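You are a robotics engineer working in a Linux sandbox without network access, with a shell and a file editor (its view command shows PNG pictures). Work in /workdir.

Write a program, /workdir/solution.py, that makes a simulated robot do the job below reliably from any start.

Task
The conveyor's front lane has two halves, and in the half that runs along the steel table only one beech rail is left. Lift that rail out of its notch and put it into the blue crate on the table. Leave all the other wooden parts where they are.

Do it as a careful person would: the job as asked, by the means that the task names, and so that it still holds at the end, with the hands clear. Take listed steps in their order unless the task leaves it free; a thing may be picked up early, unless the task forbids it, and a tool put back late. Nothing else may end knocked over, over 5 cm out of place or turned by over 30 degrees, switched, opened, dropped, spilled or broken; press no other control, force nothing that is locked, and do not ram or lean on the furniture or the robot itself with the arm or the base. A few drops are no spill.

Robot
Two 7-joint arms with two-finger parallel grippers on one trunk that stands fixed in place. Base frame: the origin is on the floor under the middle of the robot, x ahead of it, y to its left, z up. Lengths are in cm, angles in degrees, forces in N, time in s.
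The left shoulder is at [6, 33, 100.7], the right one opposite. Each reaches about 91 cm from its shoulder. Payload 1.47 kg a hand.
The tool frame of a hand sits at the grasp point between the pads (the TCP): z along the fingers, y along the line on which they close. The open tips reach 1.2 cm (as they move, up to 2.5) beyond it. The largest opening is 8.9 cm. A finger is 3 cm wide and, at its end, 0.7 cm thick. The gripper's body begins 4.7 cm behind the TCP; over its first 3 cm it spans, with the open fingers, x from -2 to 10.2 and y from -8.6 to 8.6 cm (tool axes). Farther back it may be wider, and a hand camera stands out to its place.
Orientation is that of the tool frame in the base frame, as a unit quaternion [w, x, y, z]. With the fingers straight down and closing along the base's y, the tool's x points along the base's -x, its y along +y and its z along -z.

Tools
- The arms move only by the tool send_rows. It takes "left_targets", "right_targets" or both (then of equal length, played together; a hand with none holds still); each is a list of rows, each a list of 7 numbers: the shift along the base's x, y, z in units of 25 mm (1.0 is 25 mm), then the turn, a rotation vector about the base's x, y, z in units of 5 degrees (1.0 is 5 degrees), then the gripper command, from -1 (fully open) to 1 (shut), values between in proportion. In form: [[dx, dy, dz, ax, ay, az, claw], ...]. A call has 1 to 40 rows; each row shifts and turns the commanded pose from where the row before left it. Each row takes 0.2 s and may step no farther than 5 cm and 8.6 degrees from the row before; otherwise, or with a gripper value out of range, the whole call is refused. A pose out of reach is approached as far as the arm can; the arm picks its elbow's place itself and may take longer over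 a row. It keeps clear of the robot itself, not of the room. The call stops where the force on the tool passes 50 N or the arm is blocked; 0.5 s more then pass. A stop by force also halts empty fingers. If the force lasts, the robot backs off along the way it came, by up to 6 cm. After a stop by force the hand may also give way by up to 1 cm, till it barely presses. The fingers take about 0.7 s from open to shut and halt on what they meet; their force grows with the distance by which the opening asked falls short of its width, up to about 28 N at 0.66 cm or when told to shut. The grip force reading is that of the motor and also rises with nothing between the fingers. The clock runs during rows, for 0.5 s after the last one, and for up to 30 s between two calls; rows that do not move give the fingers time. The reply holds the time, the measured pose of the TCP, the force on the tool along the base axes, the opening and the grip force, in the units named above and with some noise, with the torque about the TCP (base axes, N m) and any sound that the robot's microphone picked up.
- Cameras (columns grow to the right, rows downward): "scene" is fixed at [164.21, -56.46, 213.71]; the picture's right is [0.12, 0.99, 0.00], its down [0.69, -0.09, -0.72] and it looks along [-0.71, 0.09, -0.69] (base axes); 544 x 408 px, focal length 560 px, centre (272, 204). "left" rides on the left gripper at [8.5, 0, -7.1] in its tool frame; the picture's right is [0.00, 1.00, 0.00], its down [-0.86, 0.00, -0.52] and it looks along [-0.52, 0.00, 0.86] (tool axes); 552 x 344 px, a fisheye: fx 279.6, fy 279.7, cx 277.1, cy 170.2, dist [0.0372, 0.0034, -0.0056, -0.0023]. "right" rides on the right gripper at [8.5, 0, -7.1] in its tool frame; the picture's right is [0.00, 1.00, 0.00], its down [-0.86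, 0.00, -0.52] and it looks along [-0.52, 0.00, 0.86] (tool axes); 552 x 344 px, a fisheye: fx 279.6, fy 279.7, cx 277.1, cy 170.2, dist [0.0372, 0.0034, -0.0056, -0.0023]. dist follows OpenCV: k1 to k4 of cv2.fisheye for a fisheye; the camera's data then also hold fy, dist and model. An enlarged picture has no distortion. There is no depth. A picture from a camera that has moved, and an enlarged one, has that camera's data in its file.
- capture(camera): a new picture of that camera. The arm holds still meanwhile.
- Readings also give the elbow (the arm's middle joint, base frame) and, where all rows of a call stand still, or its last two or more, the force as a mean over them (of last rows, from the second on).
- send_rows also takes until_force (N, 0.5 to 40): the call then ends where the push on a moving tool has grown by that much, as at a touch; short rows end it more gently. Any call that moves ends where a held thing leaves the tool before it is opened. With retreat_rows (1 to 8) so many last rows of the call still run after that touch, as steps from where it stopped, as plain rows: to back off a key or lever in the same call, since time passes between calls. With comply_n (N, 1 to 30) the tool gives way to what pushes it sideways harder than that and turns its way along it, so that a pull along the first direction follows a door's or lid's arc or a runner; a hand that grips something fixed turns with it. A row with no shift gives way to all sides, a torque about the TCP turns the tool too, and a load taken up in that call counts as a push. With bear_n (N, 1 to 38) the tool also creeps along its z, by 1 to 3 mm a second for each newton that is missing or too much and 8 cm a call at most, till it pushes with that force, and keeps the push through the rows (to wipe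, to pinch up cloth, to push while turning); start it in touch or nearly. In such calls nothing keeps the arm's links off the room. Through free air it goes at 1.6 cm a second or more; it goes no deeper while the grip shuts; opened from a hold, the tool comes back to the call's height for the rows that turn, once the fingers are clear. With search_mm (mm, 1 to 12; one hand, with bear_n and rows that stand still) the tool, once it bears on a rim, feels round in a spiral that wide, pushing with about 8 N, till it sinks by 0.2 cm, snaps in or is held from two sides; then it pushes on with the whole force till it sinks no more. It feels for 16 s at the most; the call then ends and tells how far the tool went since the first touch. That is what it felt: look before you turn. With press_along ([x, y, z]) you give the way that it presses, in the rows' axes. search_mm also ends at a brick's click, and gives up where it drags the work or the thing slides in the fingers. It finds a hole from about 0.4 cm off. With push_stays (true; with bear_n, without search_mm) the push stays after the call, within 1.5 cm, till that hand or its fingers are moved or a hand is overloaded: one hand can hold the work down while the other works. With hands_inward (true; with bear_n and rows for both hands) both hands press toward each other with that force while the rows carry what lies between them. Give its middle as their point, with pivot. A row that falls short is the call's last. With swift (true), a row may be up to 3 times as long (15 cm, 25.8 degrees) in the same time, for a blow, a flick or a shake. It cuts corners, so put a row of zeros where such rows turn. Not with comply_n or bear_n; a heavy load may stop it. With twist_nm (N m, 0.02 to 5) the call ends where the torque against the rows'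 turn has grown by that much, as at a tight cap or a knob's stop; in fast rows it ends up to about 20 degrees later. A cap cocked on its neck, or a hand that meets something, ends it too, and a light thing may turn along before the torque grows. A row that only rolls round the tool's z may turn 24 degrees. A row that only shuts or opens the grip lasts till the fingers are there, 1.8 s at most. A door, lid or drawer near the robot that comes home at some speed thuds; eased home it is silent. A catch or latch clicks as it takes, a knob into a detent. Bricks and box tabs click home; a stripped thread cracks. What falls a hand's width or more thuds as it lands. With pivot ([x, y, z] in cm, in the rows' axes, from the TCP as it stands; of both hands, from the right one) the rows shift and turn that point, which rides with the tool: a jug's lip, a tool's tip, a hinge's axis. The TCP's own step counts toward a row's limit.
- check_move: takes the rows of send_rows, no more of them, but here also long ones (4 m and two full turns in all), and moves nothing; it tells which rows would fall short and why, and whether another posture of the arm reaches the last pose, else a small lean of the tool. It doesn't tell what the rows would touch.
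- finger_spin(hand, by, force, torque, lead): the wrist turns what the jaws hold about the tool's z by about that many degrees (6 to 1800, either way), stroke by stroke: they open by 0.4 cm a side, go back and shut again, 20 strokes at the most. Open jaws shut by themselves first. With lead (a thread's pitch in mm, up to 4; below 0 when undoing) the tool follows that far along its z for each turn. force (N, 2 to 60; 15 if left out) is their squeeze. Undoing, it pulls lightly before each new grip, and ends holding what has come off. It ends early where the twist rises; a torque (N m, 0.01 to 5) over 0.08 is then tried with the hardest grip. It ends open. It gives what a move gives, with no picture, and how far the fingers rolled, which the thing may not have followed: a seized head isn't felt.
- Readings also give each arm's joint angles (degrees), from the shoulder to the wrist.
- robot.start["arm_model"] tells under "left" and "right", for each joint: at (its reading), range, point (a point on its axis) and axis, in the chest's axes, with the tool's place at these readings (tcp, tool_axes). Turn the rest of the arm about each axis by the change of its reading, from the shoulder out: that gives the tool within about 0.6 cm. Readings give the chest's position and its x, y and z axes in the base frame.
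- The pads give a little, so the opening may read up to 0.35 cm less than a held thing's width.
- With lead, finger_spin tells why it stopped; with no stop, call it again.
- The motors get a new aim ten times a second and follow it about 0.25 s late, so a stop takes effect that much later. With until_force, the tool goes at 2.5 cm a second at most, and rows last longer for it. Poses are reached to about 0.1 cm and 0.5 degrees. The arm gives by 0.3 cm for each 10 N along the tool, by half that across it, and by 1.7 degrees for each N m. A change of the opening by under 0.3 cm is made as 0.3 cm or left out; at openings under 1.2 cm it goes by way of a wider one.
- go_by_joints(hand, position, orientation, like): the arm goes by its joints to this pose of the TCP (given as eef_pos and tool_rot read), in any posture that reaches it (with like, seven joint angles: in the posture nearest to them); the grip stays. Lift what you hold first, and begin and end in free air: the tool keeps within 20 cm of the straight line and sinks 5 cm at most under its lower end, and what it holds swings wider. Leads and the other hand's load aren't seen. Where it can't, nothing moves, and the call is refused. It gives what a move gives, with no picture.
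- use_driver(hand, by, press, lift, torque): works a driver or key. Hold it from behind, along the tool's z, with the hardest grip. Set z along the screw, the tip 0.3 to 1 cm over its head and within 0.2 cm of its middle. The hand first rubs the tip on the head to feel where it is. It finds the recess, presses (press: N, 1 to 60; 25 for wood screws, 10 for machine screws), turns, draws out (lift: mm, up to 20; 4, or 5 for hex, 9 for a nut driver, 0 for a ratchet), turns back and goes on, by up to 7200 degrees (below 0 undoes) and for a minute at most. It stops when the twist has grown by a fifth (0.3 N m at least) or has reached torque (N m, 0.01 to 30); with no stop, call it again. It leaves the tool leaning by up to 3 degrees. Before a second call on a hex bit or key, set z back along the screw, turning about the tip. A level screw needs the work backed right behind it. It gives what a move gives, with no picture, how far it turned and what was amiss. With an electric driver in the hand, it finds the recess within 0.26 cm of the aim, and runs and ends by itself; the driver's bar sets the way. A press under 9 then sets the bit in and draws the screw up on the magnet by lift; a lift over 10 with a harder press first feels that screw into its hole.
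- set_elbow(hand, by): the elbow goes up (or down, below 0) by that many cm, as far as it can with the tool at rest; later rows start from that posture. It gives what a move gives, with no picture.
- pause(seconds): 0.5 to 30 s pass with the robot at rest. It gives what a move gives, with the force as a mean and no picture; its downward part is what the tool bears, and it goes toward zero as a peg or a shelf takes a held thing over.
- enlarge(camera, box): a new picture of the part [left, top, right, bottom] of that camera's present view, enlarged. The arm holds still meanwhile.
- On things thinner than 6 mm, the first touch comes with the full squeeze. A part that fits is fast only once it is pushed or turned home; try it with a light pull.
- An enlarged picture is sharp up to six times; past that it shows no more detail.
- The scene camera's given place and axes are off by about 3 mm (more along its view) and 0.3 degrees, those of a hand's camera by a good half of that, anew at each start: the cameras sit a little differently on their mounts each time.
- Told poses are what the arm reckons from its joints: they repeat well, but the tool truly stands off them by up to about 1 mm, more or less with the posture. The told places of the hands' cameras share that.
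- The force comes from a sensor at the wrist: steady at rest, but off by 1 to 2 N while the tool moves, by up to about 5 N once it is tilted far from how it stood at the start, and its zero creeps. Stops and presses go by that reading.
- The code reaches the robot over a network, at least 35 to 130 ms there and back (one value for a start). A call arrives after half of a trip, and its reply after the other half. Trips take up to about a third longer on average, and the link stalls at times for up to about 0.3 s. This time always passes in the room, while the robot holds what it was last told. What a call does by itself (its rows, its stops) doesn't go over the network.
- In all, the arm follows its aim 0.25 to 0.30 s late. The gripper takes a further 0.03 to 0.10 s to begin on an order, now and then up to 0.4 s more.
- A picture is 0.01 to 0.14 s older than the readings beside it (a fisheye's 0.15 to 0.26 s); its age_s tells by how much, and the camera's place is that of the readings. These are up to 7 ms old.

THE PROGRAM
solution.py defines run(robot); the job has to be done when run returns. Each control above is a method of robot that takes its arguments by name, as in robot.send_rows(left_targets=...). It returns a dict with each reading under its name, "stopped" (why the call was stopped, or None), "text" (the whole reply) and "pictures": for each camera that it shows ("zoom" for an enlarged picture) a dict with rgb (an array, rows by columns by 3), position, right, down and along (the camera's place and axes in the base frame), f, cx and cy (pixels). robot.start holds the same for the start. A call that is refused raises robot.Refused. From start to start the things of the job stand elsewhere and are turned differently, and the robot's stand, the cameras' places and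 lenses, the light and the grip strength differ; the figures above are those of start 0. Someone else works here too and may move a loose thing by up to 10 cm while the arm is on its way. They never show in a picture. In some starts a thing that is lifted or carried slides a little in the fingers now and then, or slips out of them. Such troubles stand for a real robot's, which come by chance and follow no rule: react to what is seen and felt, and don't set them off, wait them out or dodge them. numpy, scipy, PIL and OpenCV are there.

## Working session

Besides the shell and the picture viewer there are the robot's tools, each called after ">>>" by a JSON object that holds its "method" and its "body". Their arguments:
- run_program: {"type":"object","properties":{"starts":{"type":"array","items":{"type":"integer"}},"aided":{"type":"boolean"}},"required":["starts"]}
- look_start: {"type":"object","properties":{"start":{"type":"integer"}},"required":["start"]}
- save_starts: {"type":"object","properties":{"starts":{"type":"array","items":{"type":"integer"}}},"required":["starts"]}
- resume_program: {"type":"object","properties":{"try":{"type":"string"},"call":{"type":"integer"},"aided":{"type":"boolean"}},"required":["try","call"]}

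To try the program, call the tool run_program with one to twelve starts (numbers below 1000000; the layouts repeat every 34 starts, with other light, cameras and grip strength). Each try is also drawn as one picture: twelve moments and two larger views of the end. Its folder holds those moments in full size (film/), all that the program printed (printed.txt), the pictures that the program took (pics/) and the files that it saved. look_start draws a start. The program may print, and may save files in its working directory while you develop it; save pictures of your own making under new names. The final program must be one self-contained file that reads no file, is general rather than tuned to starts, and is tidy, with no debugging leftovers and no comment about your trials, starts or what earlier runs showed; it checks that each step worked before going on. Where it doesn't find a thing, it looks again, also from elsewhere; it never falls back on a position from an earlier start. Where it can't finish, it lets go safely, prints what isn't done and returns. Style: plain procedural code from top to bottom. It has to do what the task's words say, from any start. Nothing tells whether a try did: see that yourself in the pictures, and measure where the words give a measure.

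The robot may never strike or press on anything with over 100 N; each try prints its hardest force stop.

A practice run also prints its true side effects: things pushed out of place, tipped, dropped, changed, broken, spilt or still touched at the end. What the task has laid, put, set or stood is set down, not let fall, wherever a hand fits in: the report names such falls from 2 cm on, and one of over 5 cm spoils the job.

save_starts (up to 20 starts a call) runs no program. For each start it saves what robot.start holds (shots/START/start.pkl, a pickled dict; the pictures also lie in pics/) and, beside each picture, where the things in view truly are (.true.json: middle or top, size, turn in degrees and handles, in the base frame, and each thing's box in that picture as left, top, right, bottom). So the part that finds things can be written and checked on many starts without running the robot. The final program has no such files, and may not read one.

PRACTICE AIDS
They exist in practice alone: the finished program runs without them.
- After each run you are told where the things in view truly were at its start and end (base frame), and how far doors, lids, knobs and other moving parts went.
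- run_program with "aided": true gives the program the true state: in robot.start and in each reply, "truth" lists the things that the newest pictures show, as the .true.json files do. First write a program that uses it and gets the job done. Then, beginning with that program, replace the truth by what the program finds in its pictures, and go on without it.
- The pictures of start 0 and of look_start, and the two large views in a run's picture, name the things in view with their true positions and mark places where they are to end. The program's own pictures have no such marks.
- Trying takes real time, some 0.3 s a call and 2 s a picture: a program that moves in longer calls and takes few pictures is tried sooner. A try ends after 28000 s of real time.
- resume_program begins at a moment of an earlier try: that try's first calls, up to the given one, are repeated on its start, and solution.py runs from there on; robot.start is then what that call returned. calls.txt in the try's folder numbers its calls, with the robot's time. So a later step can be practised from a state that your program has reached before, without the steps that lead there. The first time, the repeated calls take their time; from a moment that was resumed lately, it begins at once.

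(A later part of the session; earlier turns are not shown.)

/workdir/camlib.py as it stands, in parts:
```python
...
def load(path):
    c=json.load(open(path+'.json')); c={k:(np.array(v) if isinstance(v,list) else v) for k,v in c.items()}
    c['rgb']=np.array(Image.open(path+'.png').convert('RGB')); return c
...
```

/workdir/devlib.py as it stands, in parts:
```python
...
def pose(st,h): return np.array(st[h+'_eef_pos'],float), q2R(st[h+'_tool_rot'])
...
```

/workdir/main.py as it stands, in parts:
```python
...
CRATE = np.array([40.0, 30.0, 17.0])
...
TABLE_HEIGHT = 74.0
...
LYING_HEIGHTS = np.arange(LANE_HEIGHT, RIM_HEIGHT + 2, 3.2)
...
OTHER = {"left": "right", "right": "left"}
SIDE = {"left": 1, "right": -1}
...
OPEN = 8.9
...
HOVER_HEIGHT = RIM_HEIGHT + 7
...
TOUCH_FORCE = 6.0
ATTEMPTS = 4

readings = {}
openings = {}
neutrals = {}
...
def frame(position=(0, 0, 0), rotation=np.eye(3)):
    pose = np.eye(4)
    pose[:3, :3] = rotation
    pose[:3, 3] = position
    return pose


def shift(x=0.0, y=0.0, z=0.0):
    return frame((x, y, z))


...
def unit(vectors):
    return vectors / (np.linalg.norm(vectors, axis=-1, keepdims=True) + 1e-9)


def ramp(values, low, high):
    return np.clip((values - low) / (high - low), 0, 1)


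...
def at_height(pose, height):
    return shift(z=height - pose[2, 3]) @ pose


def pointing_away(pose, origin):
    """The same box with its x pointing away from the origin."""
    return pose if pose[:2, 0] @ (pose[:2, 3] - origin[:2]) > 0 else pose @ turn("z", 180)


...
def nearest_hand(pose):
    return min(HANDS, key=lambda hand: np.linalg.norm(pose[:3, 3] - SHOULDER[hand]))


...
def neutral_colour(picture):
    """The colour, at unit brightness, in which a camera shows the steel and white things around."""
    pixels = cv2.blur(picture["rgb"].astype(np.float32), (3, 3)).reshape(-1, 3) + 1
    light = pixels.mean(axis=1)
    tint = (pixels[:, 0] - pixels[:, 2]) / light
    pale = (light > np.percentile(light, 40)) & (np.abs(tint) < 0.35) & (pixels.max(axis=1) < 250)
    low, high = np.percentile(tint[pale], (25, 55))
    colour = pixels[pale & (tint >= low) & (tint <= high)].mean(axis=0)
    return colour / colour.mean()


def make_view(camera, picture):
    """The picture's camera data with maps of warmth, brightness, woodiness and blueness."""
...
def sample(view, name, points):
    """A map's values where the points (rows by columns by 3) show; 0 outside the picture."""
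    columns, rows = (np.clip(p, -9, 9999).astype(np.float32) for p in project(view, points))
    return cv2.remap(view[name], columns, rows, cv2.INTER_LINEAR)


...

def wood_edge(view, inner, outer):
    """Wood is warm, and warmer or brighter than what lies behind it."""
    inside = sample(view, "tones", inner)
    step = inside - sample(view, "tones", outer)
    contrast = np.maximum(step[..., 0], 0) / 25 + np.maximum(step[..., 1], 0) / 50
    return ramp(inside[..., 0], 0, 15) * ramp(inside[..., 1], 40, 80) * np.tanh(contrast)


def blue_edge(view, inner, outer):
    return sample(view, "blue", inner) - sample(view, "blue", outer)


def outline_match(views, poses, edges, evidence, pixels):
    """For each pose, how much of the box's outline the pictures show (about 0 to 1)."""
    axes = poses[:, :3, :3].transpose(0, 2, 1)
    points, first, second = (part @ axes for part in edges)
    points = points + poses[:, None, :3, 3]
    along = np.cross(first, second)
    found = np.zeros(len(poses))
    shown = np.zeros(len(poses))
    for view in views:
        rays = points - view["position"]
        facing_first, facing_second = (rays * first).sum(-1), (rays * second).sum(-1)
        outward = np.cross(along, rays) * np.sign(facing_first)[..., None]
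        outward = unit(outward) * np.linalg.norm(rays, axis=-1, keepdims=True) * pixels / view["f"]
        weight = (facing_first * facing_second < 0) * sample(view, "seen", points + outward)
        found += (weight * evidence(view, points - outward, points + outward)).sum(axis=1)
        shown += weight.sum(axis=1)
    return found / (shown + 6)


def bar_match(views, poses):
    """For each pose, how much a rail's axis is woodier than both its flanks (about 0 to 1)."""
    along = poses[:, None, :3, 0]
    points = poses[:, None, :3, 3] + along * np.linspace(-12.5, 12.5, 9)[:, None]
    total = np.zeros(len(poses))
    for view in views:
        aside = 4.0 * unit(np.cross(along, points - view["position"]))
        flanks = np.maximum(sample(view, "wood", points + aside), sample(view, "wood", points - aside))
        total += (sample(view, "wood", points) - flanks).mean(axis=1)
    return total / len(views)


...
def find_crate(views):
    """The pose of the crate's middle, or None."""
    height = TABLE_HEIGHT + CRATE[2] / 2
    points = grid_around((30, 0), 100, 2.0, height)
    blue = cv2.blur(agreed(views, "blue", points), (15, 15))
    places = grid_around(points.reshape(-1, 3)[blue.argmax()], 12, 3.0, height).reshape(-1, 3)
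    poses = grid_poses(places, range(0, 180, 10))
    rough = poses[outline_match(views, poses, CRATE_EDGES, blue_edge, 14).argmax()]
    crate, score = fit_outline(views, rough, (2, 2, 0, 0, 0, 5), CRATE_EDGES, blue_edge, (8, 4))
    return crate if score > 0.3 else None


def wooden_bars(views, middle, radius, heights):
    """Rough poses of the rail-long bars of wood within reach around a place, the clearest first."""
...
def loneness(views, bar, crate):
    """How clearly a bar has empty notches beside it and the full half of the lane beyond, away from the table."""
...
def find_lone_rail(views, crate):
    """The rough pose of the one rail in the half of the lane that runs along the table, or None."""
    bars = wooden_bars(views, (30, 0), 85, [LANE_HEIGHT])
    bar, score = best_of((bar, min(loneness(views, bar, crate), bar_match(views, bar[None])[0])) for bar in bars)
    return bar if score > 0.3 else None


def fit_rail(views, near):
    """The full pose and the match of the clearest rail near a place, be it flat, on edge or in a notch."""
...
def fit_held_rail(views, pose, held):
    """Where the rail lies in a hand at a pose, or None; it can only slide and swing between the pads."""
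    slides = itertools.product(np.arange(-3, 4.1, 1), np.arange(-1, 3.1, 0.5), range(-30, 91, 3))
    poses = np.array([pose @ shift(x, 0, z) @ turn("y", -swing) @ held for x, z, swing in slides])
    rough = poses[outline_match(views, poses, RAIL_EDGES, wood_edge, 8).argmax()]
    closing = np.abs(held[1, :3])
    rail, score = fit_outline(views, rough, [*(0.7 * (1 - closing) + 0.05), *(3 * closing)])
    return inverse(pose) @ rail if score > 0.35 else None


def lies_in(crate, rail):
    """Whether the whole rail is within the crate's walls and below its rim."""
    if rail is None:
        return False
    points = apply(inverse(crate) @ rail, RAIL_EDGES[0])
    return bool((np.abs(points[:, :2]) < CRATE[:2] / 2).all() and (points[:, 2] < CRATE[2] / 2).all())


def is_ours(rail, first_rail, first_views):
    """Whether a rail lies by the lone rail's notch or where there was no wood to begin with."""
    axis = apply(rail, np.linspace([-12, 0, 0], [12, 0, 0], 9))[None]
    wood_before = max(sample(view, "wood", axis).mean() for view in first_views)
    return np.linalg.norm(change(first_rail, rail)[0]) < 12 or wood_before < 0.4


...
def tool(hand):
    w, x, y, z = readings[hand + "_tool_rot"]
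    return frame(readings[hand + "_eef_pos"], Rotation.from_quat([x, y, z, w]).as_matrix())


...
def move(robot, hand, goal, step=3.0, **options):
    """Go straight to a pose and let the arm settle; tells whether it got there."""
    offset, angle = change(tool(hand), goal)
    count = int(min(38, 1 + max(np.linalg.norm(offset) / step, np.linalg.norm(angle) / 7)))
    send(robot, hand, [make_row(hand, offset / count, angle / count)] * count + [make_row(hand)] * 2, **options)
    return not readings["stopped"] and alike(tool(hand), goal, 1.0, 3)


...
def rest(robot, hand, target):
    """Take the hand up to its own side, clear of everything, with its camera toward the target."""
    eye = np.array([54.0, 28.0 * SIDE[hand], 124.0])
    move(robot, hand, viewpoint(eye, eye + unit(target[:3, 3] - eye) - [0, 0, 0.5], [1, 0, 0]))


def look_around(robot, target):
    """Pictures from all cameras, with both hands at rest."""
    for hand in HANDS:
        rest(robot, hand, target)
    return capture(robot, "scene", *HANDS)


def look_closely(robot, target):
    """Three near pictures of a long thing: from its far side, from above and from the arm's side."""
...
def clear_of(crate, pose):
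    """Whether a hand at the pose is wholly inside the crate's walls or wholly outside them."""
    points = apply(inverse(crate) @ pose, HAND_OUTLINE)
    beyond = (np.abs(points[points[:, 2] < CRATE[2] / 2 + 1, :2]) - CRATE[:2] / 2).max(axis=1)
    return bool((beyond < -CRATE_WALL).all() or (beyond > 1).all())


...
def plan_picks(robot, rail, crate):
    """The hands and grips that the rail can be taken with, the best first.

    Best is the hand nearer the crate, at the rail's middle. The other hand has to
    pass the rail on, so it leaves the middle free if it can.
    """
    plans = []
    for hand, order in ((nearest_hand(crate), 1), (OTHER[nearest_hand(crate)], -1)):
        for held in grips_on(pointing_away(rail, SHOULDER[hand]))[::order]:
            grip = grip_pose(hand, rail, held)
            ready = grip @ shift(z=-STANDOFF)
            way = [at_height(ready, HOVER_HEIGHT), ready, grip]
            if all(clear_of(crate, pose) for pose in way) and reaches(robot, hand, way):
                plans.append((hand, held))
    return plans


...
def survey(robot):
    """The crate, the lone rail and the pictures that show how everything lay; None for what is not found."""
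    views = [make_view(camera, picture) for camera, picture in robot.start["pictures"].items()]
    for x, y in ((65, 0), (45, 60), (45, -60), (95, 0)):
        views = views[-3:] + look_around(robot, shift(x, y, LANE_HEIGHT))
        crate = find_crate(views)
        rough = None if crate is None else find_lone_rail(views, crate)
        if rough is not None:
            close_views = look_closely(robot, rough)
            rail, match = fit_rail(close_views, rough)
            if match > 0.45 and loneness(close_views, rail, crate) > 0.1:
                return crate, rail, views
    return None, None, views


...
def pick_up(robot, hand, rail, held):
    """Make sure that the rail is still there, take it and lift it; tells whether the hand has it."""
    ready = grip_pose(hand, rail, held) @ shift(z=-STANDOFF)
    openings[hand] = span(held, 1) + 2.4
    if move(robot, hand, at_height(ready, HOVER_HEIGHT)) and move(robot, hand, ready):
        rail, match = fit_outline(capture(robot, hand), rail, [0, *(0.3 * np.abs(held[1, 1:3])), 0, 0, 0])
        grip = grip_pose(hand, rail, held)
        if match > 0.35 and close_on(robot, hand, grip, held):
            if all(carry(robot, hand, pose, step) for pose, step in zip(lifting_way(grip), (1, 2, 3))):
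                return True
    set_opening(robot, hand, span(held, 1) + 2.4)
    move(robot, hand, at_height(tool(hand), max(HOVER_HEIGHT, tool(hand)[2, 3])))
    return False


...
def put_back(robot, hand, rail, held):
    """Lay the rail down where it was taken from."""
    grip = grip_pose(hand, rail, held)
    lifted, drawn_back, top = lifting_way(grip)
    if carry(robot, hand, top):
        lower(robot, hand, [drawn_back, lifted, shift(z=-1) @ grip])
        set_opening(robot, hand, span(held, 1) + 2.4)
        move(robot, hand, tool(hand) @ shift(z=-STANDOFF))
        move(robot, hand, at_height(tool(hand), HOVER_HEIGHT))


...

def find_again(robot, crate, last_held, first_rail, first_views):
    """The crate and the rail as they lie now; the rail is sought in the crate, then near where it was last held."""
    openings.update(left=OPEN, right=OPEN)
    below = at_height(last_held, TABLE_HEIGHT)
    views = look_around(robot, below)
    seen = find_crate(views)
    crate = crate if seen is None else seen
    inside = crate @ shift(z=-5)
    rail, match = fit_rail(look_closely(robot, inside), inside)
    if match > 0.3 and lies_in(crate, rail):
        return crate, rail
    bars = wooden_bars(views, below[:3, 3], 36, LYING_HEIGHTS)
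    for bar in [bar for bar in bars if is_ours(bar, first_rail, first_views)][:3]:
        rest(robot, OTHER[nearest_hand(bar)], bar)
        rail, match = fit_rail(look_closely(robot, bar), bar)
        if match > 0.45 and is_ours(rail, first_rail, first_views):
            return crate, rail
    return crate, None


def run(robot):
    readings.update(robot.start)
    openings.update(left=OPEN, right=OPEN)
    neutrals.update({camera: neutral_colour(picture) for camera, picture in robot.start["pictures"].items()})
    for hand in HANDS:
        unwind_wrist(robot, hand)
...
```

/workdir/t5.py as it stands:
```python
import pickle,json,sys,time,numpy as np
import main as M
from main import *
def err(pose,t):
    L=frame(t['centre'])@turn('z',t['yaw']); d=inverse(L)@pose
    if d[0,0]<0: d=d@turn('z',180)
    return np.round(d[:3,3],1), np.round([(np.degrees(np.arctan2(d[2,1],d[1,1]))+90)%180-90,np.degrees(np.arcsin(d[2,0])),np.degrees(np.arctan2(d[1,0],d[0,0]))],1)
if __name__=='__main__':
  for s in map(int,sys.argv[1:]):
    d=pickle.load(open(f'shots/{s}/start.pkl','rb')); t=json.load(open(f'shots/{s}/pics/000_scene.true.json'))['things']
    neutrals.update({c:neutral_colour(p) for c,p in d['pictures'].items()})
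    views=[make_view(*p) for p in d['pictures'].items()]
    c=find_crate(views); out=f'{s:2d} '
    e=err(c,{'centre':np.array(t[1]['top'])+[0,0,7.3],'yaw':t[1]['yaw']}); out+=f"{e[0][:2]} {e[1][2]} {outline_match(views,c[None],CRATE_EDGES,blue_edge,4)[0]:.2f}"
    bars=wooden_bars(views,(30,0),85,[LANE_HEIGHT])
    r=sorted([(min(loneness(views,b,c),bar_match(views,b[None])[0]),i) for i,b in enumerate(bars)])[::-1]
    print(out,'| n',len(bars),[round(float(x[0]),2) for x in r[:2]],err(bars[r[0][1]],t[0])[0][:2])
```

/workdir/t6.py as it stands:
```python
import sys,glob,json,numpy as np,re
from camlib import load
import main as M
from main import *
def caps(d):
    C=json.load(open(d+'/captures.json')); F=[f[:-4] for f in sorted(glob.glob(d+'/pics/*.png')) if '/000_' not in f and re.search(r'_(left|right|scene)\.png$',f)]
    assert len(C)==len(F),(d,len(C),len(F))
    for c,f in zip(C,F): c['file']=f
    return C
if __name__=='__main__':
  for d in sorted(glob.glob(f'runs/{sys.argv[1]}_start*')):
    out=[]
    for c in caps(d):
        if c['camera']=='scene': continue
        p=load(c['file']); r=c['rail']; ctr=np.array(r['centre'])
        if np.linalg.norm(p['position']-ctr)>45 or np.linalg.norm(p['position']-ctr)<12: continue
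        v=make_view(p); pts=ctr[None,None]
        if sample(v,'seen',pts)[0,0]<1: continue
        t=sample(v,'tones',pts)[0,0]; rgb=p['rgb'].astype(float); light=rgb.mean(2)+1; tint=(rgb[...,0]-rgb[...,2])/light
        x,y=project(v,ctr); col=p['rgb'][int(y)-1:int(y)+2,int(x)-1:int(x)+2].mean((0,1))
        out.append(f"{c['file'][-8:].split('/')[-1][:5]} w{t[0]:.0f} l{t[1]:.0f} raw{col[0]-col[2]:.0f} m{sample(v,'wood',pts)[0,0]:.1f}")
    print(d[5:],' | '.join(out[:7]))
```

View /workdir/runs/013_start13/pics/116_right.png

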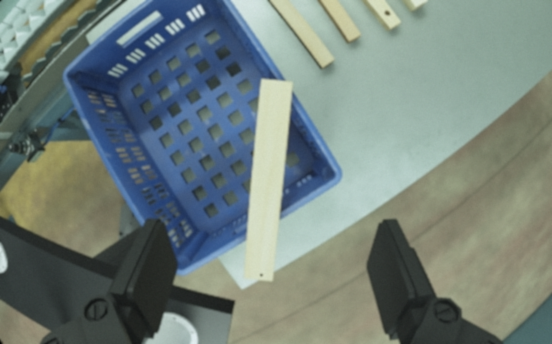

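```bash
cd /workdir && cat > t8.py <<'E'
import sys,glob,json,numpy as np,time
from camlib import load
import main as M
from main import *
from t6 import caps
from t5 import err
def sets(d):
    for c in ('scene','left','right'): neutrals[c]=neutral_colour(load(d+f'/pics/000_{c}'))
    C=caps(d); i=0
    while i+2<len(C):
        T=C[i:i+3]
        if len({c['camera'] for c in T})==1 and T[0]['camera']!='scene':
            P=[load(c['file']) for c in T]; D=[np.linalg.norm(P[a]['position']-P[a+1]['position']) for a in (0,1)]
            if all(13<x<19 for x in D):
                r=T[2]['rail']
                if np.linalg.norm(P[1]['position'][:2]-np.array(r['centre'][:2]))<12: yield [make_view(c['camera'],p) for c,p in zip(T,P)],r
                i+=2
        i+=1
def om(W):
  def outline_match(views, poses, edges, evidence, pixels):
    axes = poses[:, :3, :3].transpose(0, 2, 1)
    points, first, second = (part @ axes for part in edges)
    points = points + poses[:, None, :3, 3]
    along = np.cross(first, second)
    found = np.zeros(len(poses)); shown = np.zeros(len(poses))
    for view in views:
        rays = points - view["position"]
        f1, f2 = (rays * first).sum(-1), (rays * second).sum(-1)
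        outward = np.cross(along, rays) * np.sign(f1)[..., None]
        outward = unit(outward) * np.linalg.norm(rays, axis=-1, keepdims=True) * pixels / view["f"]
        seen=sample(view, "seen", points + outward)
        weight = (f1 * f2 < 0) * seen
        found += (weight * evidence(view, points - outward, points + outward)).sum(axis=1)
        if W:
            a,b=sample(view,'tones',points-outward),sample(view,'tones',points+outward)
            crease=(f1<0)&(f2<0)
            found+=W*(crease*seen*ramp(np.minimum(a[...,0],b[...,0]),0,10)*np.tanh(np.abs(a[...,1]-b[...,1])/25)).sum(1)
        shown += weight.sum(axis=1)
    return found / (shown + 6)
  return outline_match
if __name__=='__main__':
  for d in sorted(glob.glob(f'runs/{sys.argv[1]}_start*'))[int(sys.argv[2])::2]:
    for views,r in sets(d):
        out=f"{d[9:]} z{r['centre'][2]} t{r['tilt']}"
        for W in (0,0.5,1):
            M.outline_match=om(W); p,s=fit_rail(views,frame(r['centre'])); e=err(p,r); out+=f" | {e[0]} r{e[1][0]:.0f} p{e[1][1]} s{s:.2f}"
        print(out,flush=True)
E
export OMP_NUM_THREADS=1; (python3 t8.py 013 0 > /tmp/a0.txt &  python3 t8.py 013 1 > /tmp/a1.txt; wait); cat /tmp/a0.txt /tmp/a1.txt | sort -k3
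```

```text
start9 z76.1 t0 | [-0.2  0.1 -0.2] r-8 p0.6 s0.66 | [-0.2  0.1 -0.2] r-10 p0.2 s0.80 | [-0.2  0.1 -0.2] r-10 p0.2 s0.94
start6 z76.1 t0 | [-0.2  0.2  0.2] r32 p0.7 s0.87 | [-0.1  0.2  0.1] r30 p0.4 s0.93 | [-0.2  0.1  0.4] r-1 p0.4 s1.02
start18 z76.1 t0 | [-0.2  0.4  0.3] r5 p-0.1 s0.92 | [-0.2  0.4  0.2] r9 p0.1 s1.03 | [-0.3  0.4 -0.1] r20 p0.3 s1.05
start10 z76.1 t0 | [-0.2  0.4  0.4] r35 p0.7 s0.76 | [-0.2  0.4  0.4] r36 p0.8 s0.79 | [ 0.1  0.5 -0.4] r-11 p0.4 s0.85
start0 z76.1 t0 | [-0.2  0.4 -0.1] r4 p1.5 s0.78 | [ 0.   0.4 -0.1] r4 p-0.5 s0.87 | [ 0.   0.4 -0.1] r4 p-0.6 s0.98
start13 z91.9 t0 | [-0.2  0.5  0.1] r1 p0.4 s0.85 | [-0.2  0.5  0.1] r1 p0.4 s0.95 | [-0.2  0.6  0.1] r-2 p0.4 s1.07
start13 z91.9 t0 | [-0.2  0.6  0.1] r1 p0.5 s0.85 | [-0.2  0.6  0.1] r1 p0.5 s0.95 | [-0.2  0.6  0.1] r0 p0.5 s1.06
start5 z76.1 t0 | [-0.2 -0.   0.4] r38 p0.2 s0.81 | [0.  0.  0.1] r29 p0.1 s0.91 | [-0.   0.2 -0. ] r8 p0.8 s0.99
start1 z76.1 t0 | [0.1 0.2 0.3] r34 p0.3 s0.86 | [0.1 0.2 0.3] r4 p0.3 s0.94 | [0.1 0.2 0.3] r3 p0.2 s1.05
start2 z76.1 t0 | [0.1 0.3 0.2] r33 p0.3 s0.83 | [0.1 0.4 0.1] r7 p0.7 s0.91 | [ 0.1  0.4 -0.2] r15 p0.2 s0.98
start8 z76.1 t0 | [0.2 0.  0.2] r32 p0.1 s0.89 | [0.1 0.  0.2] r26 p-0.2 s0.96 | [0.2 0.  0.2] r26 p-0.3 s1.02
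start0 z74.6 t19 | [-0.2  0.2 -0.1] r10 p-4.0 s0.83 | [-0.2  0.2 -0.1] r17 p-3.9 s0.99 | [-0.2  0.2 -0.1] r17 p-4.0 s1.15
start9 z72.8 t45 | [ 0.   0.2 -0.1] r48 p1.1 s0.85 | [ 0.1  0.2 -0.1] r46 p0.6 s0.97 | [ 0.1  0.2 -0.1] r45 p0.4 s1.09
start5 z72.8 t45 | [ 0.  -0.1 -0.2] r48 p0.9 s0.80 | [ 0.  -0.1 -0.1] r47 p0.5 s0.91 | [ 0.  -0.1 -0.1] r47 p0.4 s1.03
start8 z72.8 t45 | [ 0.1  0.  -0.1] r48 p-0.0 s0.82 | [ 0.1  0.  -0.1] r46 p-0.0 s0.93 | [ 0.1  0.  -0. ] r45 p-0.0 s1.04
start6 z72.8 t45 | [ 0.1  0.  -0.2] r48 p1.1 s0.82 | [ 0.2  0.  -0.2] r46 p0.4 s0.92 | [ 0.2  0.  -0.2] r45 p0.4 s1.02
start18 z72.8 t45 | [ 0.1 -0.2  0. ] r46 p0.4 s0.89 | [ 0.2 -0.1  0.1] r46 p0.1 s0.97 | [ 0.2 -0.1  0.1] r45 p-0.3 s1.05
start2 z72.8 t45 | [ 0.2 -0.  -0. ] r47 p0.3 s0.87 | [ 0.2  0.  -0. ] r45 p-0.0 s0.99 | [ 0.2  0.  -0.1] r45 p-0.2 s1.12
start13 z72.8 t45 | [ 0.7  0.1 -0.1] r46 p0.0 s0.85 | [ 0.7  0.1 -0.1] r46 p0.6 s0.94 | [ 0.7  0.1 -0.1] r45 p0.2 s1.04
start9 z72.8 t45 | [-0.   0.2 -0. ] r47 p0.9 s0.86 | [ 0.   0.2 -0.1] r45 p0.6 s0.98 | [ 0.   0.2 -0.1] r45 p0.4 s1.11
start10 z72.8 t45 | [-0.   0.3 -0.2] r48 p1.0 s0.85 | [-0.   0.3 -0.2] r46 p0.6 s0.94 | [-0.   0.3 -0.2] r46 p0.6 s1.03
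start10 z72.8 t45 | [-0.1  0.2 -0.1] r48 p1.3 s0.84 | [-0.   0.2 -0.1] r46 p0.7 s0.93 | [-0.   0.2 -0.1] r46 p0.7 s1.01
start1 z72.8 t45 | [-0.1 -0.1 -0.1] r48 p0.9 s0.84 | [-0.1 -0.  -0.1] r46 p0.4 s0.92 | [-0.  0.  0.] r46 p-0.2 s0.99
start3 z72.8 t45 | [-0.2  0.  -0. ] r47 p0.4 s0.88 | [-0.1  0.1 -0. ] r46 p0.1 s1.00 | [-0.1  0.1 -0. ] r45 p-0.1 s1.12
start4 z72.8 t45 | [-0.2  0.2  0. ] r47 p0.8 s0.81 | [-0.2  0.3  0.1] r46 p0.7 s0.91 | [-0.2  0.3  0.1] r46 p0.7 s1.02
start0 z72.8 t45 | [-0.2  0.3 -0.1] r47 p1.1 s0.84 | [-0.2  0.3 -0.1] r46 p0.8 s0.96 | [-0.2  0.3 -0. ] r45 p0.4 s1.07
start2 z74.3 t46 | [0. 0. 0.] r46 p-7.2 s0.89 | [0.  0.  0.1] r44 p-7.6 s1.01 | [-0.   0.   0.1] r44 p-7.8 s1.13
start4 z77.3 t90 | [-0.1 -0.1 -0.1] r86 p-0.2 s0.77 | [-0.2 -0.1 -0.2] r84 p-0.1 s0.91 | [-0.2 -0.1 -0.2] r85 p-0.2 s1.05
```

```bash
cd /workdir && python3 - <<'E'
s=open('main.py').read()
def sub(a,b,new):
    global s
    i=s.index(a); j=s.index(b,i) if b else len(s); s=s[:i]+new+s[j:]
def rep(a,b):
    global s
    assert a in s,a
    s=s.replace(a,b)
sub('def wood_edge','def bar_match','''def wood_edge(view, inner, outer):
    """Signs of an outline, where wood is warmer or brighter than what is behind it, and of a crease."""
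    inside, outside = sample(view, "tones", inner), sample(view, "tones", outer)
    warmer, brighter = (inside - outside).transpose(2, 0, 1)
    wooden = ramp(inside[..., 0], 0, 15) * ramp(inside[..., 1], 40, 80)
    outline = wooden * np.tanh(np.maximum(warmer, 0) / 25 + np.maximum(brighter, 0) / 50)
    crease = ramp(np.minimum(inside[..., 0], outside[..., 0]), 0, 10) * np.tanh(np.abs(brighter) / 25)
    return outline, crease


def blue_edge(view, inner, outer):
    """Signs of the crate's outline; its slotted walls show no useful crease."""
    return sample(view, "blue", inner) - sample(view, "blue", outer), 0.0


def outline_match(views, poses, edges, evidence, pixels):
    """For each pose, how much of the box's edges the pictures show (about 0 to 1)."""
    axes = poses[:, :3, :3].transpose(0, 2, 1)
    points, first, second = (part @ axes for part in edges)
    points = points + poses[:, None, :3, 3]
    along = np.cross(first, second)
    found = np.zeros(len(poses))
    expected = np.zeros(len(poses))
    for view in views:
        rays = points - view["position"]
        first_shows, second_shows = (rays * first).sum(axis=-1) < 0, (rays * second).sum(axis=-1) < 0
        outward = unit(np.cross(along, rays)) * np.where(first_shows, -1, 1)[..., None]
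        outward *= np.linalg.norm(rays, axis=-1, keepdims=True) * pixels / view["f"]
        seen = sample(view, "seen", points + outward)
        on_outline, on_crease = seen * (first_shows ^ second_shows), seen * (first_shows & second_shows)
        outline, crease = evidence(view, points - outward, points + outward)
        found += (on_outline * outline + on_crease * crease).sum(axis=1)
        expected += on_outline.sum(axis=1)
    return found / (expected + 6)


''')
rep('''    pixels = cv2.blur(picture["rgb"].astype(np.float32), (3, 3)).reshape(-1, 3) + 1
    light = pixels.mean(axis=1)
''','''    pixels = cv2.blur(picture["rgb"].astype(np.float32), (3, 3)).reshape(-1, 3) + 1
    pixels = pixels[pixels.max(axis=1) < 250]
    light = pixels.mean(axis=1)
''')
rep(" & (np.abs(tint) < 0.35) & (pixels.max(axis=1) < 250)"," & (np.abs(tint) < 0.35)")
rep("points[:, 2] < CRATE[2] / 2 + 1, :2]","points[:, 2] < CRATE[2] / 2 - 0.5, :2]")
rep('''def pointing_away''','''def raised(pose, height):
    return at_height(pose, max(height, pose[2, 3]))


def pointing_away''')
rep("way = [at_height(ready, HOVER_HEIGHT), ready, grip]","way = [raised(ready, HOVER_HEIGHT), ready, grip]")
rep("if move(robot, hand, at_height(ready, HOVER_HEIGHT)) and","if move(robot, hand, raised(ready, HOVER_HEIGHT)) and")
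rep("at_height(tool(hand), max(HOVER_HEIGHT, tool(hand)[2, 3]))","raised(tool(hand), HOVER_HEIGHT)")
rep("move(robot, hand, at_height(tool(hand), HOVER_HEIGHT))","move(robot, hand, raised(tool(hand), HOVER_HEIGHT))")
rep('''    eye = np.array([54.0, 28.0 * SIDE[hand], 124.0])
''','''    eye = np.array([54.0, 30.0 * SIDE[hand], 124.0])
    eye[:2] += 0.15 * (target[:2, 3] - eye[:2])
''')
sub('def find_again','def run','''def find_again(robot, crate, last_held, first_rail, first_views):
    """The crate and the rail as they lie now; the rail is None if it is not to be seen.

    It is sought in the crate, then around the place where it was last held, then around its notch.
    """
    openings.update(left=OPEN, right=OPEN)
    for place in (at_height(last_held, TABLE_HEIGHT), first_rail):
        views = look_around(robot, place)
        seen = find_crate(views)
        crate = crate if seen is None else seen
        inside = crate @ shift(z=-5)
        rail, match = fit_rail(look_closely(robot, inside), inside)
        if match > CLEAR_MATCH and lies_in(crate, rail):
            return crate, rail
        bars = wooden_bars(views, place[:3, 3], 36, LYING_HEIGHTS)
        for bar in [bar for bar in bars if is_ours(bar, first_rail, first_views)][:2]:
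            rest(robot, OTHER[nearest_hand(bar)], bar)
            rail, match = fit_rail(look_closely(robot, bar), bar)
            if match > CLEAR_MATCH and is_ours(rail, first_rail, first_views):
                return crate, rail
        rest(robot, nearest_hand(crate), crate)
    return crate, None


''')
rep("        rest(robot, nearest_hand(crate), crate)\n    return crate, None","    return crate, None")
rep("if match > 0.45 and loneness(close_views, rail, crate) > 0.1:","if match > CLEAR_MATCH and loneness(close_views, rail, crate) > 0.3:")
rep("if match > 0.35 and close_on","if match > FAIR_MATCH and close_on")
rep("rail if score > 0.35 else None","rail if score > FAIR_MATCH else None")
rep("return crate if score > 0.3 else None","return crate if score > FAIR_MATCH else None")
rep("return bar if score > 0.3 else None","return bar if score > FAIR_MATCH else None")
rep("ATTEMPTS = 4\n","FAIR_MATCH = 0.33\nCLEAR_MATCH = 0.5\nATTEMPTS = 4\n")
open('main.py','w').write(s)
E
sed -n '1,60p' main.py; awk 'length>120{print FILENAME": "FNR}' main.py; wc -l main.py; sed -n '/^def tool/,$p' main.py
```

```text
"""Lift the lone beech rail out of the conveyor's front lane and lay it in the blue crate.

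Poses are 4 x 4 matrices in the base frame; lengths are in cm, angles in degrees.
A rail's own axes are its length (x), its width (y) and its thickness (z).
"""
import itertools

import cv2
import numpy as np
from scipy.spatial.transform import Rotation

RAIL = np.array([28.0, 4.2, 1.8])
CRATE = np.array([40.0, 30.0, 17.0])
CRATE_WALL = 1.9
CRATE_FLOOR = 1.2
TABLE_HEIGHT = 74.0
LANE_HEIGHT = 73.0
RIM_HEIGHT = TABLE_HEIGHT + CRATE[2]
LYING_HEIGHTS = np.arange(LANE_HEIGHT, RIM_HEIGHT + 2, 3.2)

HANDS = ("left", "right")
OTHER = {"left": "right", "right": "left"}
SIDE = {"left": 1, "right": -1}
SHOULDER = {"left": np.array([6.0, 33.0, 100.7]), "right": np.array([6.0, -33.0, 100.7])}
REACH = 91.0
WRIST_REACH = 68.5
HAND_LENGTH = 24.7
OPEN = 8.9
TIP_LENGTH = 2.4
CAMERA_PLACE = (8.5, 0.0, -7.1)
CAMERA_TILT = -31.3
HAND_OUTLINE = np.array([*itertools.product((-1.5, 1.5), (-4.2, 4.2), (TIP_LENGTH,)),
                         *itertools.product((-2, 2), (-8.6, 8.6), (-4.7, -7.7)),
                         *itertools.product((-5, 10.2), (-4, 4), (-4.7, -10, -15, -20))])

HOVER_HEIGHT = RIM_HEIGHT + 7
TRAVEL_HEIGHT = RIM_HEIGHT + 18
MEETING_POINT = (58.0, 2.0, TRAVEL_HEIGHT)
HAND_SPACING = 7.0
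STANDOFF = 10.0
TOUCH_FORCE = 6.0
FAIR_MATCH = 0.33
CLEAR_MATCH = 0.5
ATTEMPTS = 4

readings = {}
openings = {}
neutrals = {}
rng = np.random.default_rng(0)


# ---------------------------------------------------------------- geometry

def frame(position=(0, 0, 0), rotation=np.eye(3)):
    pose = np.eye(4)
    pose[:3, :3] = rotation
    pose[:3, 3] = position
    return pose


713 main.py
def tool(hand):
    w, x, y, z = readings[hand + "_tool_rot"]
    return frame(readings[hand + "_eef_pos"], Rotation.from_quat([x, y, z, w]).as_matrix())


def make_row(hand, offset=(0, 0, 0), angle=(0, 0, 0)):
    return [*(float(d) / 2.5 for d in offset), *(float(a) / 5 for a in angle), 1 - 2 * float(openings[hand]) / OPEN]


def send(robot, hand, rows, **options):
    readings.update(robot.send_rows(**{hand + "_targets": rows}, **options))


def reaches(robot, hand, way):
    poses = [tool(hand), *way]
    rows = [make_row(hand, *change(start, end)) for start, end in zip(poses, poses[1:])]
    return hand + " hand would fall short" not in robot.check_move(**{hand + "_targets": rows})


def move(robot, hand, goal, step=3.0, **options):
    """Go straight to a pose and let the arm settle; tells whether it got there."""
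    offset, angle = change(tool(hand), goal)
    count = int(min(38, 1 + max(np.linalg.norm(offset) / step, np.linalg.norm(angle) / 7)))
    send(robot, hand, [make_row(hand, offset / count, angle / count)] * count + [make_row(hand)] * 2, **options)
    return not readings["stopped"] and alike(tool(hand), goal, 1.0, 3)


def set_opening(robot, hand, opening):
    openings[hand] = opening
    send(robot, hand, [make_row(hand)] * 3)


def holds(hand):
    return openings[hand] == 0 and readings[hand + "_finger_gap"] > RAIL[2] / 2


def carry(robot, hand, goal, step=3.0):
    """Move with the rail in the hand; tells whether it is still held."""
    for _ in range(3):
        if move(robot, hand, goal, step):
            break
        set_opening(robot, hand, 0)
        if not holds(hand):
            break
    return holds(hand)


def unwind_wrist(robot, hand):
    """Roll the wrist to the middle of its range, which brings the camera to the far side."""
    model = robot.start["arm_model"][hand]
    sense = np.sign(np.dot(model["axis"][6], model["tool_axes"][2]))
    angle = -sense * readings[hand + "_joint angles"][6] * tool(hand)[:3, 2]
    count = int(1 + np.linalg.norm(angle) / 20)
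    send(robot, hand, [make_row(hand, angle=angle / count)] * count)


def eased(hand, pose):
    """The pose with the hand leant outward as far as it takes to keep the arm from stretching."""
    wrist = (pose @ shift(z=-HAND_LENGTH))[:3, 3] - SHOULDER[hand]
    lean = np.clip(2.5 * (np.linalg.norm(wrist) - WRIST_REACH), 0, 25) * unit(np.cross(pose[:3, 2], wrist))
    return frame(pose[:3, 3], Rotation.from_rotvec(lean, degrees=True).as_matrix() @ pose[:3, :3])


def viewpoint(eye, target, along):
    """The tool's pose that puts its camera at the eye, aimed at the target, with `along` up the picture."""
    sight = unit(target - eye)
    sideways = unit(np.cross(sight, along))
    camera = frame(eye, np.column_stack([np.cross(sideways, sight), sideways, sight]))
    return camera @ inverse(frame(CAMERA_PLACE) @ turn("y", CAMERA_TILT))


def rest(robot, hand, target):
    """Take the hand up to its own side, clear of everything, with its camera toward the target."""
    eye = np.array([54.0, 30.0 * SIDE[hand], 124.0])
    eye[:2] += 0.15 * (target[:2, 3] - eye[:2])
    move(robot, hand, viewpoint(eye, eye + unit(target[:3, 3] - eye) - [0, 0, 0.5], [1, 0, 0]))


def look_around(robot, target):
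    """Pictures from all cameras, with both hands at rest."""
    for hand in HANDS:
        rest(robot, hand, target)
    return capture(robot, "scene", *HANDS)


def look_closely(robot, target):
    """Three near pictures of a long thing: from its far side, from above and from the arm's side."""
    hand = nearest_hand(target)
    target = levelled(pointing_away(target, SHOULDER[hand]))
    side = np.sign(apply(inverse(target), SHOULDER[hand])[1])
    views = []
    for roll in (25, 0, -25):
        eye = (target @ turn("x", roll * side) @ shift(4, 0, 37))[:3, 3]
        move(robot, hand, eased(hand, viewpoint(eye, target[:3, 3], target[:3, 0])))
        views += capture(robot, hand)
    return views


# ---------------------------------------------------------------- planning grips

def span(held, axis):
    """The size of the held rail along the tool's y (1) or z (2)."""
    return np.abs(held[axis, 1:3]) @ RAIL[1:]


def clear_of(crate, pose):
    """Whether a hand at the pose is wholly inside the crate's walls or wholly outside them."""
    points = apply(inverse(crate) @ pose, HAND_OUTLINE)
    beyond = (np.abs(points[points[:, 2] < CRATE[2] / 2 - 0.5, :2]) - CRATE[:2] / 2).max(axis=1)
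    return bool((beyond < -CRATE_WALL).all() or (beyond > 1).all())


def grips_on(rail):
    """Ways to hold a lying rail from above, each as the rail's pose in the tool's frame.

    Across its width it is taken near the middle. Across its thickness it is taken toward
    the near end, where the conveyor leaves room for the lower finger.
    """
    grips = [shift(1.5, 0, 1.5) @ turn("x", roll) for roll in (0, 180)]
    grips += [shift(6.5, 0, 0.8) @ turn("x", roll) for roll in (90, 270)]
    return [held for held in grips if (rail @ inverse(held))[2, 2] < -0.5]


def laying_pose(hand, held, crate):
    """The tool's pose that lays the rail along the middle of the crate's floor."""
    floor = pointing_away(crate, SHOULDER[hand]) @ shift(z=CRATE_FLOOR - CRATE[2] / 2)
    lowest = max(TIP_LENGTH, held[2, 3] + span(held, 2) / 2)
    return floor @ turn("x", 180) @ shift(-held[0, 3], 0, -lowest)


def lifting_way(grip):
    """From the grip out of the notch, back from the bolts on the lane's wall, and up."""
    drawn_back = frame(-4 * levelled(grip)[:3, 0] + [0, 0, 7]) @ grip
    return [shift(z=5) @ grip, drawn_back, at_height(drawn_back, TRAVEL_HEIGHT)]


def grip_pose(hand, rail, held):
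    return pointing_away(rail, SHOULDER[hand]) @ inverse(held)


def plan_picks(robot, rail, crate):
    """The hands and grips that the rail can be taken with, the best first.

    Best is the hand nearer the crate, at the rail's middle. The other hand has to
    pass the rail on, so it leaves the middle free if it can.
    """
    plans = []
    for hand, order in ((nearest_hand(crate), 1), (OTHER[nearest_hand(crate)], -1)):
        for held in grips_on(pointing_away(rail, SHOULDER[hand]))[::order]:
            grip = grip_pose(hand, rail, held)
            ready = grip @ shift(z=-STANDOFF)
            way = [raised(ready, HOVER_HEIGHT), ready, grip]
            if all(clear_of(crate, pose) for pose in way) and reaches(robot, hand, way):
                plans.append((hand, held))
    return plans


# ---------------------------------------------------------------- the steps of the job

def survey(robot):
    """The crate, the lone rail and the pictures that show how everything lay; None for what is not found."""
    views = [make_view(camera, picture) for camera, picture in robot.start["pictures"].items()]
    for x, y in ((65, 0), (45, 60), (45, -60), (95, 0)):
        views = views[-3:] + look_around(robot, shift(x, y, LANE_HEIGHT))
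        crate = find_crate(views)
        rough = None if crate is None else find_lone_rail(views, crate)
        if rough is not None:
            close_views = look_closely(robot, rough)
            rail, match = fit_rail(close_views, rough)
            if match > CLEAR_MATCH and loneness(close_views, rail, crate) > 0.3:
                return crate, rail, views
    return None, None, views


def close_on(robot, hand, grip, held):
    """Go in from the standoff and shut the fingers; backs out again unless they have the rail."""
    ready, opening = tool(hand), openings[hand]
    if move(robot, hand, grip, step=1.0, until_force=TOUCH_FORCE):
        set_opening(robot, hand, 0)
        if abs(readings[hand + "_finger_gap"] - span(held, 1)) < 0.6:
            return True
        set_opening(robot, hand, opening)
    move(robot, hand, ready, step=2.0)
    return False


def pick_up(robot, hand, rail, held):
    """Make sure that the rail is still there, take it and lift it; tells whether the hand has it."""
    ready = grip_pose(hand, rail, held) @ shift(z=-STANDOFF)
    openings[hand] = span(held, 1) + 2.4
    if move(robot, hand, raised(ready, HOVER_HEIGHT)) and move(robot, hand, ready):
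        rail, match = fit_outline(capture(robot, hand), rail, [0, *(0.3 * np.abs(held[1, 1:3])), 0, 0, 0])
        grip = grip_pose(hand, rail, held)
        if match > FAIR_MATCH and close_on(robot, hand, grip, held):
            if all(carry(robot, hand, pose, step) for pose, step in zip(lifting_way(grip), (1, 2, 3))):
                return True
    set_opening(robot, hand, span(held, 1) + 2.4)
    move(robot, hand, raised(tool(hand), HOVER_HEIGHT))
    return False


def hand_over(robot, giver, held):
    """Pass the rail to the other hand; gives that hand's grip on it, or None.

    The hands meet at a right angle. A rail that has swung in the fingers is levelled first.
    """
    taker = OTHER[giver]
    lie = frame(rotation=held[:3, :3])
    crosswise = turn("x", -90 * SIDE[giver]) @ lie
    meeting = frame(MEETING_POINT) @ turn("x", 180 - 45 * SIDE[giver]) @ lie
    openings[taker] = span(crosswise, 1) + 2.8
    slid, slants = held, itertools.cycle((0, 20, -20))
    for _ in range(2 * ATTEMPTS):
        eye = (meeting @ inverse(crosswise) @ turn("x", next(slants)) @ shift(-2, 0, -33))[:3, 3]
        move(robot, taker, viewpoint(eye, meeting[:3, 3], meeting[:3, 0]))
        if not carry(robot, giver, meeting @ inverse(slid)):
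            return None
        seen = fit_held_rail(capture(robot, taker, giver), tool(giver), held)
        if seen is None:
            continue
        slid = seen
        rail = tool(giver) @ slid
        taken = shift(min(0.0, -inverse(slid)[0, 3] - HAND_SPACING), 0, 0.6) @ crosswise
        grip = rail @ inverse(taken)
        if (alike(rail, meeting, 3.0, 10) and move(robot, taker, grip @ shift(z=-STANDOFF))
                and close_on(robot, taker, grip, taken)):
            set_opening(robot, giver, span(held, 1) + 3.0)
            move(robot, giver, tool(giver) @ shift(z=-12))
            return taken
    return None


def lower(robot, hand, way):
    """Follow a way down slowly till something touches; tells whether it did."""
    for pose in way:
        move(robot, hand, pose, step=0.35, until_force=TOUCH_FORCE)
        if readings["stopped"]:
            return True
    return False


def lay_in_crate(robot, hand, held, crate):
    """Carry the rail over the crate, see where that stands now, and let go once the floor is touched."""
    rest(robot, OTHER[hand], crate)
    for attempt in range(1, ATTEMPTS + 1):
        hover = at_height(laying_pose(hand, held, crate), HOVER_HEIGHT)
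        if not carry(robot, hand, eased(hand, hover)):
            return
        seen = find_crate(capture(robot, "scene", *HANDS))
        crate = crate if seen is None else seen
        goal = laying_pose(hand, held, crate)
        last_chance = attempt == ATTEMPTS
        if last_chance or (seen is not None and alike(at_height(goal, HOVER_HEIGHT), hover, 2.0, 8)):
            touched = lower(robot, hand, [eased(hand, shift(z=height) @ goal) for height in (3, -4)])
            if last_chance or not holds(hand) or (touched and tool(hand)[2, 3] < goal[2, 3] + 2):
                break
    set_opening(robot, hand, span(held, 1) + 2.4)
    move(robot, hand, eased(hand, hover))


def put_back(robot, hand, rail, held):
    """Lay the rail down where it was taken from."""
    grip = grip_pose(hand, rail, held)
    lifted, drawn_back, top = lifting_way(grip)
    if carry(robot, hand, top):
        lower(robot, hand, [drawn_back, lifted, shift(z=-1) @ grip])
        set_opening(robot, hand, span(held, 1) + 2.4)
        move(robot, hand, tool(hand) @ shift(z=-STANDOFF))
        move(robot, hand, raised(tool(hand), HOVER_HEIGHT))


def bring_to_crate(robot, hand, held, rail, crate):
    """One go at moving the rail, which ends with empty hands; gives where it was last held."""
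    rest(robot, OTHER[hand], rail)
    if not pick_up(robot, hand, rail, held):
        return tool(hand)
    if hand != nearest_hand(crate):
        taken = hand_over(robot, hand, held)
        if taken is None:
            rest(robot, OTHER[hand], rail)
            if holds(hand):
                put_back(robot, hand, rail, held)
            return tool(hand)
        hand, held = OTHER[hand], taken
    lay_in_crate(robot, hand, held, crate)
    return tool(hand)


def find_again(robot, crate, last_held, first_rail, first_views):
    """The crate and the rail as they lie now; the rail is None if it is not to be seen.

    It is sought in the crate, then around the place where it was last held, then around its notch.
    """
    openings.update(left=OPEN, right=OPEN)
    for place in (at_height(last_held, TABLE_HEIGHT), first_rail):
        views = look_around(robot, place)
        seen = find_crate(views)
        crate = crate if seen is None else seen
        inside = crate @ shift(z=-5)
        rail, match = fit_rail(look_closely(robot, inside), inside)
        if match > CLEAR_MATCH and lies_in(crate, rail):
            return crate, rail
        bars = wooden_bars(views, place[:3, 3], 36, LYING_HEIGHTS)
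        for bar in [bar for bar in bars if is_ours(bar, first_rail, first_views)][:2]:
            rest(robot, OTHER[nearest_hand(bar)], bar)
            rail, match = fit_rail(look_closely(robot, bar), bar)
            if match > CLEAR_MATCH and is_ours(rail, first_rail, first_views):
                return crate, rail
    return crate, None


def run(robot):
    readings.update(robot.start)
    openings.update(left=OPEN, right=OPEN)
    neutrals.update({camera: neutral_colour(picture) for camera, picture in robot.start["pictures"].items()})
    for hand in HANDS:
        unwind_wrist(robot, hand)

    crate, first_rail, first_views = survey(robot)
    if first_rail is None:
        print("Not done: the lone rail and the crate were not both found; nothing was moved.")
        return

    rail = first_rail
    for attempt in range(ATTEMPTS):
        plans = plan_picks(robot, rail, crate)
        if not plans:
            break
        hand, held = plans[attempt // 2 % len(plans)]
        last_held = bring_to_crate(robot, hand, held, rail, crate)
        crate, rail = find_again(robot, crate, last_held, first_rail, first_views)
        if rail is None or lies_in(crate, rail):
            break

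    for hand in HANDS:
        rest(robot, hand, crate)
    if lies_in(crate, rail):
        print("Done: the rail lies in the crate.")
    elif rail is None:
        print("Not done: the rail is not to be seen in the crate or near where it was last held.")
    else:
        print("Not done: the rail could not be brought from where it lies into the crate.")
```

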